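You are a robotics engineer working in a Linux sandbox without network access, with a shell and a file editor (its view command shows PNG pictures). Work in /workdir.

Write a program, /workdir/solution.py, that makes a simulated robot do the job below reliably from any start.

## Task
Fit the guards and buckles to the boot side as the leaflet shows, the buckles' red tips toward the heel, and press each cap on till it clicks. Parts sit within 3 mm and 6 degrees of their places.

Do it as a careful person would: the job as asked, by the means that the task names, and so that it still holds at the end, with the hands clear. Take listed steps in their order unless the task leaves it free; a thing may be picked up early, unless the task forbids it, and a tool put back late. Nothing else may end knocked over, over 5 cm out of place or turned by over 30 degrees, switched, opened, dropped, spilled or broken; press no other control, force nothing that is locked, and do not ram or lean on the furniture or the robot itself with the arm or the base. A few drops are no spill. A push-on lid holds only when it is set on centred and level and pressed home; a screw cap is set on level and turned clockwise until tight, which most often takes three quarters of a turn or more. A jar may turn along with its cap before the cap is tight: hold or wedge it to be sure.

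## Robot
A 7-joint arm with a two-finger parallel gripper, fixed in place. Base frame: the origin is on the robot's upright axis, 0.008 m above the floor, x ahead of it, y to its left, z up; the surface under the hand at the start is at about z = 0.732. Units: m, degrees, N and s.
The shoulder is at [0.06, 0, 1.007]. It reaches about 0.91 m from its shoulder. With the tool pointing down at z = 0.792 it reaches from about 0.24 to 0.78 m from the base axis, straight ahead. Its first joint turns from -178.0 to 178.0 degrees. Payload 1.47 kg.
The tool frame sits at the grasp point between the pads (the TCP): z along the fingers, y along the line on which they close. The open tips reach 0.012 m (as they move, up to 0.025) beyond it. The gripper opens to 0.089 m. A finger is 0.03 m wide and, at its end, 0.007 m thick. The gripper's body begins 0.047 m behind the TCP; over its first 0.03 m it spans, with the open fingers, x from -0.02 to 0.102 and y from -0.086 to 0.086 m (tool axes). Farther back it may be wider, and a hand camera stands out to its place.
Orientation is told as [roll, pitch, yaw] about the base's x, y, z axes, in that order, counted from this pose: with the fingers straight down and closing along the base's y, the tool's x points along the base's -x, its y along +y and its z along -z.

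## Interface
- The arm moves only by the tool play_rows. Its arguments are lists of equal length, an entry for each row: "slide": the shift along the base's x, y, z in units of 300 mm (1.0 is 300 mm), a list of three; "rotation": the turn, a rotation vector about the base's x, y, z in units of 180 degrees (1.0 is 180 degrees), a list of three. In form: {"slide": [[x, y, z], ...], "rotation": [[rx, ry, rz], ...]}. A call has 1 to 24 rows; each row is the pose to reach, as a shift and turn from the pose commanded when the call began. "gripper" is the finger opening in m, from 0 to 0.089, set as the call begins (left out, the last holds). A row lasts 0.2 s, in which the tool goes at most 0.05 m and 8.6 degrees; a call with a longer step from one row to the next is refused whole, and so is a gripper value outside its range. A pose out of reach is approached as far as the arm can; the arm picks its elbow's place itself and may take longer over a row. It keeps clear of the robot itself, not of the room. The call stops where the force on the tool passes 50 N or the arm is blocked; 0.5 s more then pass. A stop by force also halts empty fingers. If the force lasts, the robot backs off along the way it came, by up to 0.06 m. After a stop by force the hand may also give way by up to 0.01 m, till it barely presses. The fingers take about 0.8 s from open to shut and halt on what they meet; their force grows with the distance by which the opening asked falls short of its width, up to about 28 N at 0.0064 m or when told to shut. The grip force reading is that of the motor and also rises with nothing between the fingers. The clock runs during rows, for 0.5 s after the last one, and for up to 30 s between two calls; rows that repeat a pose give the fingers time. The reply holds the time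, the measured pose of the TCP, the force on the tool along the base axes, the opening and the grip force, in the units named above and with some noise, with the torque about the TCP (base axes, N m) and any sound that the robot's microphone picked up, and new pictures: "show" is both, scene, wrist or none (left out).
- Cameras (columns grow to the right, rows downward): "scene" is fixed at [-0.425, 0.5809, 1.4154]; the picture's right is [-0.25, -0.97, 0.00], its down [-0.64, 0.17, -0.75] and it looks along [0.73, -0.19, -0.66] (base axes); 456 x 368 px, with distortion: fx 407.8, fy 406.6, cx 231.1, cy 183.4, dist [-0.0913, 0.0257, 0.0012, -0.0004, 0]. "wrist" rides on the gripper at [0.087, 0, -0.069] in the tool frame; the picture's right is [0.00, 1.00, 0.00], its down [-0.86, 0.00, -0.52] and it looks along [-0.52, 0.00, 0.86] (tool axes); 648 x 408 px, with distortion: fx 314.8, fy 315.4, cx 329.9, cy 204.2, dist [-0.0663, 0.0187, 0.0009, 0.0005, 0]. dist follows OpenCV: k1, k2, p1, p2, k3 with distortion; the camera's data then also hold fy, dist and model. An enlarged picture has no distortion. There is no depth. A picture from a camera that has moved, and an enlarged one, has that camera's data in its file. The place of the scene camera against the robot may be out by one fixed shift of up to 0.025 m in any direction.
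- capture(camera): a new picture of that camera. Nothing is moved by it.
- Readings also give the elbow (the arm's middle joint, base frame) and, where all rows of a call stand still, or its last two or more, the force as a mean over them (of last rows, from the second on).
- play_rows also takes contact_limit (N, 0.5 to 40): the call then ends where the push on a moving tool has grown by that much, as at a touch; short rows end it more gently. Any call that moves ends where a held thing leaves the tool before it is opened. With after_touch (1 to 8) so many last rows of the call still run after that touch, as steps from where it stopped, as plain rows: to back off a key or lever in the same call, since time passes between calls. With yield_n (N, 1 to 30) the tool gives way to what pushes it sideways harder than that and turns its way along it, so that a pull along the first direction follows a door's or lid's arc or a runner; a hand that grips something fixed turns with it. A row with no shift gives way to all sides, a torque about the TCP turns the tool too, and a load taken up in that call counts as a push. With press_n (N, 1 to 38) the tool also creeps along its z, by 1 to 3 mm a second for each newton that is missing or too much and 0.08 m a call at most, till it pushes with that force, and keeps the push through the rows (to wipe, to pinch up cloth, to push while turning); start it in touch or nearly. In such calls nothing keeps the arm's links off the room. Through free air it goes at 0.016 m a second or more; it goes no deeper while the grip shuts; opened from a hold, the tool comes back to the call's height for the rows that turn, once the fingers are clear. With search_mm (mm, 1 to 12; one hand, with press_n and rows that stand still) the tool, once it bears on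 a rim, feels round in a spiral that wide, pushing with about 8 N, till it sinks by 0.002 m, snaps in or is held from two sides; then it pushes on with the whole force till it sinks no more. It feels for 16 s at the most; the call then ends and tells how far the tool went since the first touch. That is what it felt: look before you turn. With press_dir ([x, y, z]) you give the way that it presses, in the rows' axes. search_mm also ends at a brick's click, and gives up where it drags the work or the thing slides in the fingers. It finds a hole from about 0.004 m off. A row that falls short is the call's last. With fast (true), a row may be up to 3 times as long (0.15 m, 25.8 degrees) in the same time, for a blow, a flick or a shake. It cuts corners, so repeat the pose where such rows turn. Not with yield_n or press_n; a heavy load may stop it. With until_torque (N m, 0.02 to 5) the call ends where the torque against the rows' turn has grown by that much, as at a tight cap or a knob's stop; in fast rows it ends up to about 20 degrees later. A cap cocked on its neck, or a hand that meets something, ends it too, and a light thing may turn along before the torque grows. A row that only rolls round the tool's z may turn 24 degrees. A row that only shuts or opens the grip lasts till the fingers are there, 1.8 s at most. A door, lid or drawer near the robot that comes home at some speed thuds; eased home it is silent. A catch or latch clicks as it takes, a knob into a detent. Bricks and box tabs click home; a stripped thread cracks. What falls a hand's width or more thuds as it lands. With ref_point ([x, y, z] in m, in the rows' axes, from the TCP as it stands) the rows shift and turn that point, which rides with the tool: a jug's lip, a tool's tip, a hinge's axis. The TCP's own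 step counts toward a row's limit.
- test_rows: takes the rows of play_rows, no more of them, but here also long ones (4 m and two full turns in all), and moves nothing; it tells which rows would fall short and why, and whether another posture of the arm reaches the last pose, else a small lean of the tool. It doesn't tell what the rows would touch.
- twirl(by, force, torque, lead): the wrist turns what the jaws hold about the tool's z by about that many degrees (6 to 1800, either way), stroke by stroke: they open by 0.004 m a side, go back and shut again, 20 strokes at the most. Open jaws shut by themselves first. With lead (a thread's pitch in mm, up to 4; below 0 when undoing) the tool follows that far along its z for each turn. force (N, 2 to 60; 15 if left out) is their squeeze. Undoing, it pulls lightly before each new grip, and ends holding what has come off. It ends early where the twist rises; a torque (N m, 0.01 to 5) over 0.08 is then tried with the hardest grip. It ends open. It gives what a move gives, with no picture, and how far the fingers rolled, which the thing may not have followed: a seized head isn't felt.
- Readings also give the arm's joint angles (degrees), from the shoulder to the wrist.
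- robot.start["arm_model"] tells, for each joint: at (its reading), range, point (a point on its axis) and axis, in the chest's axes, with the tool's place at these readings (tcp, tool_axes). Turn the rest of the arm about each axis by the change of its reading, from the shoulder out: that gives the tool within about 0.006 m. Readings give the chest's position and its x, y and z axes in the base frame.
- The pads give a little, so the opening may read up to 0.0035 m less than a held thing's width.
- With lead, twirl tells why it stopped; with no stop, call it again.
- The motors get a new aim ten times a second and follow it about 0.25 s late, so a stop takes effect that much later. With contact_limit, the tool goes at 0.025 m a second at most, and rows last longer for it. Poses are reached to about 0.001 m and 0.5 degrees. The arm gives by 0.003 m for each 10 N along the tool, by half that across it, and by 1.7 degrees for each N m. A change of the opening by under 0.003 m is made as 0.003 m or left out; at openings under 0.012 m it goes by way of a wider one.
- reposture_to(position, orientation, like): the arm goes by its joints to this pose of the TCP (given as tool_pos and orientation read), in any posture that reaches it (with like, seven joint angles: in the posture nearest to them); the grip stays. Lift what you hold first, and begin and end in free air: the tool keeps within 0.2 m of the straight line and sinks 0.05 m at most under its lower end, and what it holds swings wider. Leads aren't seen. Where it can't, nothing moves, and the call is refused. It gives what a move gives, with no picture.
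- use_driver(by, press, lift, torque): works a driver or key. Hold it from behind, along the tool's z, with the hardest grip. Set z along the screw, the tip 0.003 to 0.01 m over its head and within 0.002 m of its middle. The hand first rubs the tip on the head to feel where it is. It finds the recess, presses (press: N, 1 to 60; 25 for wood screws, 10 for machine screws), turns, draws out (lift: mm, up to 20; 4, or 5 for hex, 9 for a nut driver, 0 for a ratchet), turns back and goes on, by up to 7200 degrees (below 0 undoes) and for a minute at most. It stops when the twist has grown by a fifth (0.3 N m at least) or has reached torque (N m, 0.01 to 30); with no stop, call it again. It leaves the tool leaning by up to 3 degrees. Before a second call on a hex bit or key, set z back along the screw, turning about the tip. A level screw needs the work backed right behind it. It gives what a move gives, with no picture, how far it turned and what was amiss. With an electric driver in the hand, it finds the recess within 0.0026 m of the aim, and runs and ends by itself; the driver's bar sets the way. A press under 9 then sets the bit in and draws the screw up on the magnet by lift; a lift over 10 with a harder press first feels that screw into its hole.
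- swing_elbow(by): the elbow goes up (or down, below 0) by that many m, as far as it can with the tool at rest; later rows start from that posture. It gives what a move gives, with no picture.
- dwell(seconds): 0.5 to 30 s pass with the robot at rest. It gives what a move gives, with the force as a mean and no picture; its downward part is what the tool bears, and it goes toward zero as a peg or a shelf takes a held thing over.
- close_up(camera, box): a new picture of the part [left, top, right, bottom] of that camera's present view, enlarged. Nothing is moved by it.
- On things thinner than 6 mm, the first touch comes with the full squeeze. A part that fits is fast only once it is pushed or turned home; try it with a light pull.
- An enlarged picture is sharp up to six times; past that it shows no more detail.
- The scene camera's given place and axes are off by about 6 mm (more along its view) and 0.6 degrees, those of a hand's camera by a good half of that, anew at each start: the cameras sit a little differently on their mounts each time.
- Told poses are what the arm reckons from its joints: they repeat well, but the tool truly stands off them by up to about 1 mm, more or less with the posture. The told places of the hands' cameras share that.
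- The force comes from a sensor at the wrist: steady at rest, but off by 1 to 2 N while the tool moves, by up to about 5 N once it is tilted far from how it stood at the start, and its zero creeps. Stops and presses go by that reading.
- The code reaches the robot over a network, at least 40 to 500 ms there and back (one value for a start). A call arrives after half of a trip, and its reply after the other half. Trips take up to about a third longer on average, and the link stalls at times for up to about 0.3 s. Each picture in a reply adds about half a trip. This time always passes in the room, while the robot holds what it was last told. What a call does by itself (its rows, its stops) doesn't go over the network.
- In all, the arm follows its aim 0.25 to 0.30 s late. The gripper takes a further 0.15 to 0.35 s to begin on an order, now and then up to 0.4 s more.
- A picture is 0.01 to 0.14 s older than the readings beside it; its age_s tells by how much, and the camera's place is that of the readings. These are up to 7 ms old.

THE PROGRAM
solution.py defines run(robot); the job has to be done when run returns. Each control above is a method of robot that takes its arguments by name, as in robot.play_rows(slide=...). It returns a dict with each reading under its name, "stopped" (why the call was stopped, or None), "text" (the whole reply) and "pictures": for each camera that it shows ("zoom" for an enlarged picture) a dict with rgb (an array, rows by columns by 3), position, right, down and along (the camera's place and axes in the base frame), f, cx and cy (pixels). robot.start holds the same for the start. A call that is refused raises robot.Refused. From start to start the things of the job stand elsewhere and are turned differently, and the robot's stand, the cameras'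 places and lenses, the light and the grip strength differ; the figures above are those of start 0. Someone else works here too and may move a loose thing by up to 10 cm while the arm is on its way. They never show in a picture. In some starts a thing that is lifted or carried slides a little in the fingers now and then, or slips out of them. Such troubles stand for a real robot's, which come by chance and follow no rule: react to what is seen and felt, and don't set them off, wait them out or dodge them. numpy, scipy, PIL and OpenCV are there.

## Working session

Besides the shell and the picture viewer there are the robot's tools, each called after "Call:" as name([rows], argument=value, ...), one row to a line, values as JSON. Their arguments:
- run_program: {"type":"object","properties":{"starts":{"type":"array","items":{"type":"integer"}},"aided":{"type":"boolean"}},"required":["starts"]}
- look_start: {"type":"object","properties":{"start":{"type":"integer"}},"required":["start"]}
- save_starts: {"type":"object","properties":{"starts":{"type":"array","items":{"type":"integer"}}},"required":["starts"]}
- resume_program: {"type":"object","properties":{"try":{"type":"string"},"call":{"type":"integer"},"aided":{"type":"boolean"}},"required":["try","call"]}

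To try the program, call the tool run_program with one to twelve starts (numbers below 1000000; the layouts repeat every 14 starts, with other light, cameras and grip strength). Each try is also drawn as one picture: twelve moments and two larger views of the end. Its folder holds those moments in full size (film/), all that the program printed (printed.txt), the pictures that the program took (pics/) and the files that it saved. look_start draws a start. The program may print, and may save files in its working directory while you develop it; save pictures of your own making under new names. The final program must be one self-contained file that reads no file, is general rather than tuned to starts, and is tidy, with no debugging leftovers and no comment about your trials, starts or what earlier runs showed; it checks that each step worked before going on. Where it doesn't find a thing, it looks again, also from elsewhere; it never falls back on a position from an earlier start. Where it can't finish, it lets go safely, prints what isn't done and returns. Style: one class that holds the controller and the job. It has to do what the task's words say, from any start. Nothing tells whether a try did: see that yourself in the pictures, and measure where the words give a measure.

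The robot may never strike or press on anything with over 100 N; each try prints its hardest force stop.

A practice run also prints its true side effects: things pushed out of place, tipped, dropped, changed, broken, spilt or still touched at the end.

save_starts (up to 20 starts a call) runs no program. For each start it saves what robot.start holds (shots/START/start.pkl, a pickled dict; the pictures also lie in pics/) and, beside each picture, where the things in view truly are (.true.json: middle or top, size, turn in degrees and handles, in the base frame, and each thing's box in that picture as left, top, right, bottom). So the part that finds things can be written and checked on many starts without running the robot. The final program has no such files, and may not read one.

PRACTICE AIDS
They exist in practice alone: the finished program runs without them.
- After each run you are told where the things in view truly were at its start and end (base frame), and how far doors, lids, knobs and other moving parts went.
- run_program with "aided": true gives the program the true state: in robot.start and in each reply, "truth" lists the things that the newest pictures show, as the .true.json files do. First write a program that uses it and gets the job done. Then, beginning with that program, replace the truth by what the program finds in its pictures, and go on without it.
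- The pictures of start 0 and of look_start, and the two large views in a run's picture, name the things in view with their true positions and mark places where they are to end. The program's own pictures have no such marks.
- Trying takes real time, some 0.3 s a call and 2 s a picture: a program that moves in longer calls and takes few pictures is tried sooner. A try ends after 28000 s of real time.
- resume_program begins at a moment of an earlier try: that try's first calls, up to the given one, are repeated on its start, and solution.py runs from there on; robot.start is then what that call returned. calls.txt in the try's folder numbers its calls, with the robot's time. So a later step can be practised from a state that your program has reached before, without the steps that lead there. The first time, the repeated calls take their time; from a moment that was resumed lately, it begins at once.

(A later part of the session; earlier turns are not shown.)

```bash
cd /workdir && ls && cat build.sh && cat p1_geom.py p2_models.py
```

```text
ba.py
build.sh
devbase.py
ed.py
exp_base.py
geo.py
m.png
mont.py
old
p1_geom.py
p2_models.py
p3_vis.py
p4_job.py
p5_dev.py
pA.py
pics
pr.py
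resume.sh
runs
sf.py
shapefit.py
shots
solution.py
start0
sum.sh
t.py
t1.py
t2.py
tl.py
tmp
#!/bin/bash
cd /workdir
if [ "$1" = final ]; then cat p1_geom.py p2_models.py p3_vis.py p4_job.py | grep -v '#DEV' > solution.py
else cat p1_geom.py p2_models.py p3_vis.py p4_job.py p5_dev.py > solution.py; fi
python3 -B -c "import solution" && wc -l solution.py
"""Fit the guards, buckles and caps to the boot side, in the leaflet's order.

Things are found by fitting edge models to the hand camera's pictures.
Poses are 4x4 matrices in metres; the shapes of things are given in millimetres.
A solid is a pair: a pose and a box (two opposite corners, mm).
"""
from contextlib import suppress
from itertools import product
from types import SimpleNamespace

import cv2
import numpy as np
from scipy.spatial.transform import Rotation

MM = 0.001
UP = np.array([0.0, 0.0, 1.0])
LEVEL = np.eye(4)
inv, norm = np.linalg.inv, np.linalg.norm


# ---------------------------------------------------------------- poses

def pose(place=(0, 0, 0), yaw=0.0, pitch=0.0, roll=0.0):
    matrix = np.eye(4)
    matrix[:3, :3] = Rotation.from_euler("xyz", [roll, pitch, yaw], degrees=True).as_matrix()
    matrix[:3, 3] = place
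    return matrix


def nudge(change):
    """The pose for a shift (mm) and a rotation vector (degrees), six numbers in all."""
    matrix = np.eye(4)
    matrix[:3, :3] = cv2.Rodrigues(np.radians(np.asarray(change[3:6], float)))[0]
    matrix[:3, 3] = np.multiply(change[:3], MM)
    return matrix


def at(x=0.0, y=0.0, z=0.0, **turn):
    """A pose whose place is given in millimetres."""
    return pose(np.multiply([x, y, z], MM), **turn)


def raised(frame, millimetres):
    return at(z=millimetres) @ frame


def apply(frame, points):
    return np.asarray(points, float) @ frame[:3, :3].T + frame[:3, 3]


def unit(vectors):
    return vectors / (norm(vectors, axis=-1, keepdims=True) + 1e-12)


def grid(ticks):
    return np.stack(np.meshgrid(*ticks), -1).reshape(-1, len(ticks))


def wrap(angle):
    return (angle + 180) % 360 - 180


def heading(frame):
    return np.degrees(np.arctan2(frame[1, 0] - frame[0, 1], frame[0, 0] + frame[1, 1]))


def lean(frame):
    return np.degrees(np.arccos(np.clip(frame[2, 2], -1, 1)))


def pitch_of(frame):
    return np.degrees(np.arctan2(frame[0, 2], frame[2, 2]))


def upright(frame):
    return pose(frame[:3, 3], heading(frame))


def apart(first, second):
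    """The level distance (mm) between two poses."""
    return norm(first[:2, 3] - second[:2, 3]) / MM


def gap(points, solid):
    """The least distance (mm) from the points to a solid; below zero where they enter it."""
    frame, box = solid
    beyond = np.abs(apply(inv(frame), points) / MM - np.mean(box, 0)) - np.ptp(box, axis=0) / 2
    return (norm(np.maximum(beyond, 0), axis=-1) + np.minimum(beyond.max(-1), 0)).min()


# ---------------------------------------------------------------- edge models
# An edge sample is a row: point, tangent, outward normal, rounding, shows, shade.
# shows: when it can be seen, by whether the thing's top and the wall beside it face the camera.
# shade: +1 if the picture gets lighter along the normal, -1 if darker, 0 if either.

TOP, UNDER, WALL = 0b1100, 0b0011, 0b1010
RIM, FOOT, SKYLINE = TOP | WALL, UNDER | WALL, TOP ^ WALL


def samples(points, tangents, shows=TOP, rounding=0.0, shade=0):
    tangents = np.broadcast_to(unit(tangents), points.shape)
    extra = np.tile([rounding * MM, shows, shade], (len(points), 1))
    return np.hstack([points * MM, tangents, np.cross(tangents, UP), extra])


def line(start, end, z, spacing=1.5, trim=0.5, **style):
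    start, end = np.array([*start, z], float), np.array([*end, z], float)
    length = norm(end - start)
    along = np.linspace(trim, length - trim, max(2, round((length - 2 * trim) / spacing)))
    return samples(start + np.outer(along / length, end - start), end - start, **style)


def outline(corners, z, **style):
    """The sides of a polygon whose corners run anticlockwise."""
    return np.vstack([line(a, b, z, **style) for a, b in zip(corners, np.roll(corners, -1, 0))])


def circle(radius, z, x=0, count=48, **style):
    angles = (np.arange(count) + 0.5) * 2 * np.pi / count
    spokes = np.column_stack([np.cos(angles), np.sin(angles), np.zeros(count)])
    return samples([x, 0, z] + radius * spokes, np.cross(UP, spokes), **style)


def rectangle(x0, x1, half_width):
    return [(x0, -half_width), (x1, -half_width), (x1, half_width), (x0, half_width)]


def flange(x, y, cut, hole):
    """A 3 mm plate, reaching x and y each way, with cut corners and a hole near each end."""
    half = [(x - cut, -y), (x, cut - y), (x, y - cut), (x - cut, y)]
    corners = np.vstack([half, np.negative(half)])
    return np.vstack([outline(corners, 3, trim=1.3, shows=RIM),
                      outline(corners, 0, spacing=4, trim=1.3, shows=FOOT),
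                      *(circle(2.55, z, end, count=24, shows=shows)
                        for end in (-hole, hole) for z, shows in ((3, TOP), (0, UNDER)))])


def ribs(places, half_width, foot, top):
    return np.vstack([outline(rectangle(x - 1.14, x + 1.14, half_width), z,
                              trim=1, shows=TOP & WALL, shade=shade)
                      for x in places for z, shade in ((top, -1), (foot, 1))])


def block(x0, x1, half_width, top, rounding):
    """The skyline of a block with rounded edges."""
    core = rectangle(x0 + rounding, x1 - rounding, half_width - rounding)
    return outline(core, top - rounding, rounding=rounding, shows=SKYLINE)


# ---------------------------------------------------------------- the things
# The board's frame: the foot of the ankle post, x toward the toe, y up the shaft.

def shape(name, edges, size, cues=(), period=0, grips=(), hides=(), snaps=False, offset=0, soft=False):
    """A kind of thing.

    size: half its length, half its width, its height. period: the turn that repeats it (0: round).
    cues: patches that give it away, each as colour weights, width and least contrast.
    grips: its width in the jaws, crosswise and lengthwise. hides: boxes that hide its own edges.
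    offset: how far from the fingers' middle it is held. soft: it squashes in them.
    """
    x, y, z = size
    boxes, core = [((-x, -y, 0), (x, y, z))], at(z=5)
    if len(grips) == 2:
        across, along = np.divide(grips, 2)
        boxes, core = [((-along, -across, 0), (along, across, z)), ((-x, -y, 0), (x, y, 3))], at(z=9)
        hides = [((0.8 - along, 0.6 - across, 1), (along - 0.8, across - 0.6, z - 2.2)),
                 ((6 - x, 0.5 - y, 0.5), (x - 6, y - 0.5, 2.5))]
    return SimpleNamespace(name=name, edges=np.vstack(edges), size=size, boxes=boxes, core=core,
                           cues=cues, period=period, grips=grips, hides=hides,
                           snaps=snaps, offset=offset, soft=soft)


def solids_of(things):
    return [(thing.frame, box) for thing in things for box in thing.kind.boxes]


def squashed(kind, width):
    """A soft thing as it looks between jaws that stand this far apart."""
    edges = kind.edges.copy()
    edges[:, [1, 4]] *= width / kind.grips[0]
    return SimpleNamespace(**{**vars(kind), "edges": edges})


def cap(name, radius, tint, contrast, offset):
    edges = [circle(radius - 0.46, 7.46, shows=SKYLINE & TOP, rounding=0.46),
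             circle(radius, 7.53, shows=WALL), circle(radius, 4.25, shows=WALL),
             circle(radius, 0, shows=FOOT), circle(2.55, 0, count=24, shows=UNDER)]
    dome = 0.55 * radius
    return shape(name, edges, (radius, radius, 10), [(tint, 2 * radius, contrast)], grips=(2 * radius,),
                 hides=[((-dome, -dome, 1), (dome, dome, 9))], snaps=True, offset=offset)


def leaflet_edges():
    """The sheet's border, its lowest row of panels and the two dark pictures in them."""
    flat = np.vstack([outline([(-207, 4), (204, 4), (204, 95), (-207, 95)], 0, spacing=14, trim=4),
                      outline([(64, 12), (134, 12), (134, 81), (64, 81)], 0, spacing=7, trim=4),
                      outline([(-151, 23), (-70, 12), (-54, 76), (-137, 88)], 0, spacing=7, trim=4)])
    return [np.hstack([*(apply(LEAFLET_LEAN, flat[:, k:k + 3]) for k in (0, 3, 6)), flat[:, 9:]])]


TABLE, WOOD, TRAY_FLOOR = -18, -3, -14
WOOD_BOX = ((-107, -109, TABLE), (219, 218, WOOD))
BOOT_CORNERS = [(-83, -89), (192, -89), (199, -57), (167, -30), (97, -2), (59, 38),
                (52, 98), (67, 190), (-78, 198), (-75, 128), (-61, 38), (-87, -32)]
TRAY_RIM = [box for s in (-1, 1) for box in (((91 * s, -72, 0), (97 * s, 72, 8.5)),
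                                             ((-97, 66 * s, 0), (97, 72 * s, 8.5)))]
LEAFLET_LEAN = pose(roll=60.5)
LEAFLET_BOX = ((-218, -10, -150), (218, 305, 8))
RED, GOLD, GREEN, BLUE = (1, -2, 1), (0, 1, -1), (-0.6, 1, -0.4), (-1, 0, 1)
DARK, GREY, WHITE = (-1, 0, 0), (-0.5, 0, 1), (0.3, 0.3, 0.4)

BOOT = shape("boot side",
             [outline(BOOT_CORNERS, z, spacing=4, trim=13, shows=shows, shade=1)
              for z, shows in ((-0.8, SKYLINE), (-2.7, WALL))],
             (199, 198, 0), [(DARK, 140, 0.3)], period=360)
LEAFLET = shape("leaflet", leaflet_edges(), (210, 146, 258))
TRAY = shape("tray",
             [outline(rectangle(-97, 97, 72), z, spacing=4, trim=12, shows=shows)
              for z, shows in ((8.5, SKYLINE), (0, WALL))],
             (97, 72, 8.5), [(GREEN, 150, 0.1)], period=180)
SLIDER = shape("white toe slider",
               [flange(46.05, 12.05, 6.05, 37), block(-24.9, 24.9, 10.9, 13.1, 2.1),
                ribs(range(-20, 21, 8), 8, 13.35, 14.3)],
               (46, 12, 14.3), [(WHITE, 26, 0.03)], period=180, grips=(22, 50))
GUARD = shape("blue heel guard",
              [flange(36.05, 15.05, 6.05, 27), block(-14.8, 14.8, 13.95, 13.35, 2.85),
               ribs((-10, 0, 10), 11, 13.4, 14.4)],
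              (36, 15, 14.4), [(BLUE, 32, 0.25)], period=180, grips=(28, 30))
BUCKLE = shape("buckle",
               [flange(37, 10.5, 4, 28), block(-8, 16, 10.2, 13.9, 1.5), block(-16.9, -8, 10.4, 14.2, 1.5),
                *(outline(rectangle(x - 1.09, x + 1.09, 7.1), 14.76, trim=0.4, shade=1) for x in (-3, 2, 7))],
               (37, 10.5, 14.8), [(RED, 12, 0.25)], period=360, grips=(20.5, 33))
PAD = shape("yellow ankle pad",
            [circle(25.95, 7.5, count=90, shows=RIM), circle(25.95, 0.5, count=90, shows=FOOT),
             circle(2.53, 7.5, count=24, shade=1)],
            (26, 26, 8), [(GOLD, 52, 0.2)], grips=(52,), soft=True)
DISC = shape("grey ankle disc",
             [circle(27.95, 6.54, count=90, shows=RIM), circle(27.95, 0, count=90, shows=FOOT),
              circle(2.54, 10.07, count=24, shade=1)],
             (28, 28, 10), [(DARK, 5, 0.1), (GREY, 56, 0.2)], grips=(56,))
CAP = cap("brass cap", 6.5, GOLD, 0.2, offset=8)
RED_CAP = cap("red cap", 10, RED, 0.25, offset=0)
PARTS = (GUARD, PAD, CAP, RED_CAP, BUCKLE, SLIDER, DISC)


def leaflet_steps(board):
    """The seats in the leaflet's order: what goes where, over how high a post, and on what."""
    def seat(kind, x, y, z=0.0, post=8.5, base=None):
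        return SimpleNamespace(kind=kind, frame=board @ at(x, y, z), post=post - z, base=base,
                               name=f"the {kind.name} at ({x}, {y}) mm from the ankle",
                               done=False, clicked=False, mishaps=0)

    def with_caps(parts):
        seats = [seat(kind, x, y) for kind, x, y, _ in parts]
        return seats + [seat(CAP, x + end, y, 4, base=base)
                        for base, (_, x, y, hole) in zip(seats, parts) for end in (-hole, hole)]

    pad = seat(PAD, 0, 0, post=23.1)
    disc = seat(DISC, 0, 0, 8, 23.1, pad)
    return (with_caps([(SLIDER, 132, -65, 37), (GUARD, -35, -64, 27)])
            + with_caps([(BUCKLE, -6, y, 28) for y in (165, 117, 69)])
            + [pad, disc, seat(RED_CAP, 0, 0, 18.5, 23.1, disc)])
```

```bash
cd /workdir && cat p3_vis.py
```

```text
# ---------------------------------------------------------------- vision

def lens_of(picture):
    return np.array([[picture["f"], 0, picture["cx"]],
                     [0, picture.get("fy", picture["f"]), picture["cy"]], [0, 0, 1]])


def make_view(picture, mount_error):
    """An undistorted picture with its camera's pose, as told and as corrected."""
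    left, _, right = np.linalg.svd(np.array([picture[k] for k in ("right", "down", "along")]).T)
    told = pose(picture["position"])
    told[:3, :3] = left @ right
    lens = lens_of(picture)
    rgb = cv2.GaussianBlur(np.asarray(picture["rgb"], np.float32), (0, 0), 0.6)
    if "dist" in picture:
        rgb = cv2.undistort(rgb, lens, np.array(picture["dist"], float))
    return SimpleNamespace(rgb=rgb, told=told, camera=told @ mount_error, lens=lens,
                           size=np.array(rgb.shape[1::-1]), blinds=[])


def project(view, points):
    scaled = apply(inv(view.camera), points) @ view.lens.T
    return scaled[..., :2] / np.maximum(scaled[..., 2:], 1e-4)


def on_level(view, pixel, height):
    """The point at this height that shows at a pixel."""
    ray = view.camera[:3, :3] @ inv(view.lens) @ [*pixel, 1]
    return view.camera[:3, 3] + ray * (height - view.camera[2, 3]) / min(ray[2], -1e-3)


def pixels_per_mm(view, points):
    return MM * view.lens[0, 0] / np.median(apply(inv(view.camera), points)[..., 2])


def colours(image, pixels):
    return cv2.remap(image, np.float32(pixels), None, cv2.INTER_LINEAR, borderMode=cv2.BORDER_REPLICATE)


def in_sight(view, points, blinds=()):
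    """Which points lie in the picture with no solid in front of them."""
    pixels = project(view, points)
    seen = ((pixels > 3) & (pixels < view.size - 4)).all(-1)
    for frame, box in [*view.blinds, *blinds]:
        eye = apply(inv(frame), view.camera[:3, 3])
        rays = apply(inv(frame), points) - eye + 1e-12
        first, second = ((np.array(corner) * MM - eye) / rays for corner in box)
        enter, leave = np.minimum(first, second).max(-1), np.maximum(first, second).min(-1)
        seen &= (enter > leave) | (enter > 0.998) | (leave < 0)
    return seen


def visible_edges(view, kind, frame):
    """The edge samples that show when a thing has this pose, and their normals in the picture."""
    edges = kind.edges.copy()
    to_eye = unit(apply(inv(frame), view.camera[:3, 3]) - edges[:, :3])
    facing = 2 * (to_eye[:, 2] > 0) + ((to_eye * edges[:, 6:9]).sum(1) > 0)
    across = unit(np.cross(edges[:, 3:6], to_eye))
    across *= np.sign((across * edges[:, 6:9]).sum(1, keepdims=True))
    edges[:, :3] += across * edges[:, 9:10]
    edges[:, 6:9] = across
    edges = edges[(edges[:, 10].astype(int) >> facing) % 2 == 1]
    edges = edges[in_sight(view, apply(frame, edges[:, :3]), [(frame, box) for box in kind.hides])]
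    pixels, ahead, outside = (project(view, apply(frame, edges[:, :3] + 1e-5 * step))
                              for step in (0, edges[:, 3:6], edges[:, 6:9]))
    normals = unit(ahead - pixels)[:, ::-1] * [1, -1]
    return edges, normals * np.sign((normals * (outside - pixels)).sum(1, keepdims=True))


def match_edges(view, kind, frame, reach):
    """For each visible sample, the likeliest edge in the picture within reach (mm) across it."""
    edges, normals = visible_edges(view, kind, frame)
    if not len(edges):
        return None
    points = apply(frame, edges[:, :3])
    pixels = project(view, points)
    span = max(2.0, reach * pixels_per_mm(view, points))
    step = max(0.5, span / 12)
    offsets = np.arange(-round(span / step) - 2, round(span / step) + 3) * step
    image = cv2.GaussianBlur(view.rgb, (0, 0), 0.6 * step) if step > 1 else view.rgb
    probes = pixels[:, None] + offsets[:, None] * normals[:, None]
    tangents = normals[:, None, ::-1] * [1, -1]
    profile = sum(colours(image, probes + k * tangents) for k in (-1.5, 0, 1.5)) / 3
    slope = profile[:, 2:] - profile[:, :-2]
    shade = edges[:, 11:12]
    strength = np.where(shade == 0, norm(slope, axis=2), 1.7 * shade * slope.mean(2))
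    before, here, after = strength[:, :-2], strength[:, 1:-1], strength[:, 2:]
    peaks = np.where((here >= before) & (here > after) & (here > 2.5), here, 0)
    best = (np.sqrt(peaks) * np.exp(-(offsets[2:-2] / span) ** 2)).argmax(1)
    before, here, after, peak = (a[np.arange(len(best)), best] for a in (before, here, after, peaks))
    fraction = 0.5 * (before - after) / np.minimum(before - 2 * here + after, -1e-6)
    shift = offsets[best + 2] + step * np.clip(fraction, -0.5, 0.5)
    return SimpleNamespace(view=view, points=edges[:, :3], normals=normals, span=span,
                           found=pixels + shift[:, None] * normals, weight=peak / (peak + 8))


def fit(views, kind, placed, spread, reaches):
    """Fit numbers, spread about zero, so that placed(numbers, view) lays a thing on its edges.

    Returns the numbers and the share of the visible samples that lie on an edge.
    """
    def errors(scaled):
        return np.concatenate([
            ((project(m.view, apply(placed(scaled * spread, m.view), m.points)) - m.found)
             * m.normals).sum(1) / (0.2 * m.span) for m in matches])

    scaled, prior = np.zeros(len(spread)), np.eye(len(spread))
    for reach in reaches:
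        matches = [match_edges(view, kind, placed(scaled * spread, view), reach) for view in views]
        matches = [m for m in matches if m]
        if sum(len(m.points) for m in matches) < 12:
            return scaled * spread, 0.0
        trust = np.concatenate([m.weight for m in matches])
        error = errors(scaled)
        slopes = np.column_stack([(errors(scaled + 1e-3 * d) - error) / 1e-3 for d in prior])
        for softness in (3, 2, 1, 1, 1):
            weighted = slopes.T * trust / (1 + (error / softness) ** 2)
            scaled = scaled - np.linalg.solve(weighted @ slopes + prior, weighted @ error + scaled)
            error = errors(scaled)
    return scaled * spread, np.mean((np.abs(error) < 2) & (trust > 0))


def refine(views, kind, frame, spread, reaches):
    """Settle a thing's pose, which is good to about spread (mm and degrees, in its own axes)."""
    change, share = fit(views, kind, lambda x, _: frame @ nudge(x), spread, reaches)
    return frame @ nudge(change), share


def edge_directions(view, scale):
    """The shrunk picture's edge directions, as vectors of twice their angle, and its projection."""
    small = cv2.resize(view.rgb, None, fx=scale, fy=scale, interpolation=cv2.INTER_AREA)
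    gx, gy = (cv2.Sobel(small, cv2.CV_32F, *order) / 8 for order in ((1, 0), (0, 1)))
    xx, yy, xy = (cv2.GaussianBlur(np.einsum("ijk,ijk->ij", a, b), (0, 0), 0.6)
                  for a, b in ((gx, gx), (gy, gy), (gx, gy)))
    shrink = np.array([[scale, 0, (scale - 1) / 2], [0, scale, (scale - 1) / 2], [0, 0, 1]])
    return (np.dstack([xx - yy, 2 * xy]) / (xx + yy + 20)[..., None],
            shrink @ view.lens @ inv(view.camera)[:3])


def sweep(views, kind, seeds, spans, cell, axes=LEVEL, every=1):
    """Shift each seed pose along the axes by up to spans, in steps of cell (mm).

    Gives for each the pose at which the pictures' edges run most like the thing's, and that
    likeness, the best first.
    """
    fields = [edge_directions(view, 1 / np.clip(cell * pixels_per_mm(view, seeds[0][:3, 3]), 1, 40))
              for view in views]
    shifts = grid([np.arange(-(span // cell), span // cell + 1) for span in spans])
    shifts = shifts * cell * MM @ axes[:3, :3].T
    stray = 0.05 * norm(shifts / MM, axis=1) / max(*spans, 1)
    results = []
    for seed in seeds:
        total, count = 0, 0
        for view, (field, projection) in zip(views, fields):
            edges, normals = (rows[::every] for rows in visible_edges(view, kind, seed))
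            if len(edges):
                u, v, w = (np.float32(projection[:, :3] @ shifts.T)[..., None]
                           + np.float32(apply(projection @ seed, edges[:, :3]).T)[:, None])
                found = cv2.remap(field, u / w, v / w, cv2.INTER_LINEAR).reshape(len(shifts), -1)
                x, y = np.float32(normals.T)
                total += found @ np.column_stack([x * x - y * y, 2 * x * y]).ravel()
                count += len(edges)
        scores = total / max(count, 0.15 * len(kind.edges) * len(views) / every) - stray
        results.append((pose(shifts[scores.argmax()]) @ seed, scores.max()))
    return sorted(results, key=lambda result: -result[1])


def turned(frame, kind):
    return [frame @ pose(yaw=yaw) for yaw in range(0, max(kind.period, 1), 5)]


def tumbled(point, kind):
    """All the ways in which a thing may lie after a fall, with its core at this point."""
    if kind.period:
        turns = product(range(0, 180, 6), (-24, -12, 0, 12, 24), range(-100, 101, 20))
    else:
        turns = [(yaw, tilt, 0) for tilt in range(0, 181 if kind.snaps else 61, 12)
                 for yaw in np.linspace(0, 360, 1 + int(30 * np.sin(np.radians(tilt))), False)]
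    return [pose(point, *turn) @ inv(kind.core) for turn in turns]


def by_red_tip(views, frame):
    """A buckle's pose, turned round if its red tip shows at the other end."""
    ends = apply(frame, np.array([[[-12.5, 0, 13], [12.5, 0, 13]]]) * MM)
    tip, tail = np.mean([np.log(colours(v.rgb, project(v, ends))[0] + 12) @ RED for v in views], 0)
    return frame @ pose(yaw=180) if tail > tip + 0.25 else frame


def locate(views, kind, seeds, spans, spread, axes=LEVEL, enough=0.5):
    """Sweep and refine the seeds in order till one fits well enough; the best pose and its merit."""
    cell = 0.7 if kind.size[0] > 12 else 0.25
    best, best_merit = seeds[0], 0.0
    for seed in seeds:
        found, _ = sweep(views, kind, [seed], spans, cell, axes)[0]
        if kind is BUCKLE:
            found = by_red_tip(views, found)
        found, share = refine(views, kind, found, spread, np.multiply(cell, (2.4, 1.6, 1, 0.7, 0.5)))
        merit = share * sweep(views, kind, [found], (0, 0), 0.6 * cell)[0][1]
        if merit > 1.05 * best_merit:
            best, best_merit = found, merit
        if merit > enough:
            break
    return best, best_merit


def blobs(view, weights, width, contrast, depth):
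    """The pixels of the spots that stand out in this tint and width (mm), the plainest first."""
    size = width * MM * view.lens[0, 0] / depth
    tint = cv2.GaussianBlur(np.log(view.rgb + 12) @ np.float32(weights), (0, 0), 1)
    tint = cv2.morphologyEx(tint, cv2.MORPH_TOPHAT, np.ones((2 * round(0.8 * size) + 5,) * 2))
    tint = cv2.GaussianBlur(tint, (0, 0), size / 4)
    peaks = tint == cv2.dilate(tint, np.ones((2 * round(0.6 * size) + 5,) * 2))
    rows, columns = np.nonzero(peaks & (tint > contrast))
    return np.column_stack([columns, rows])[np.argsort(-tint[rows, columns])]
```

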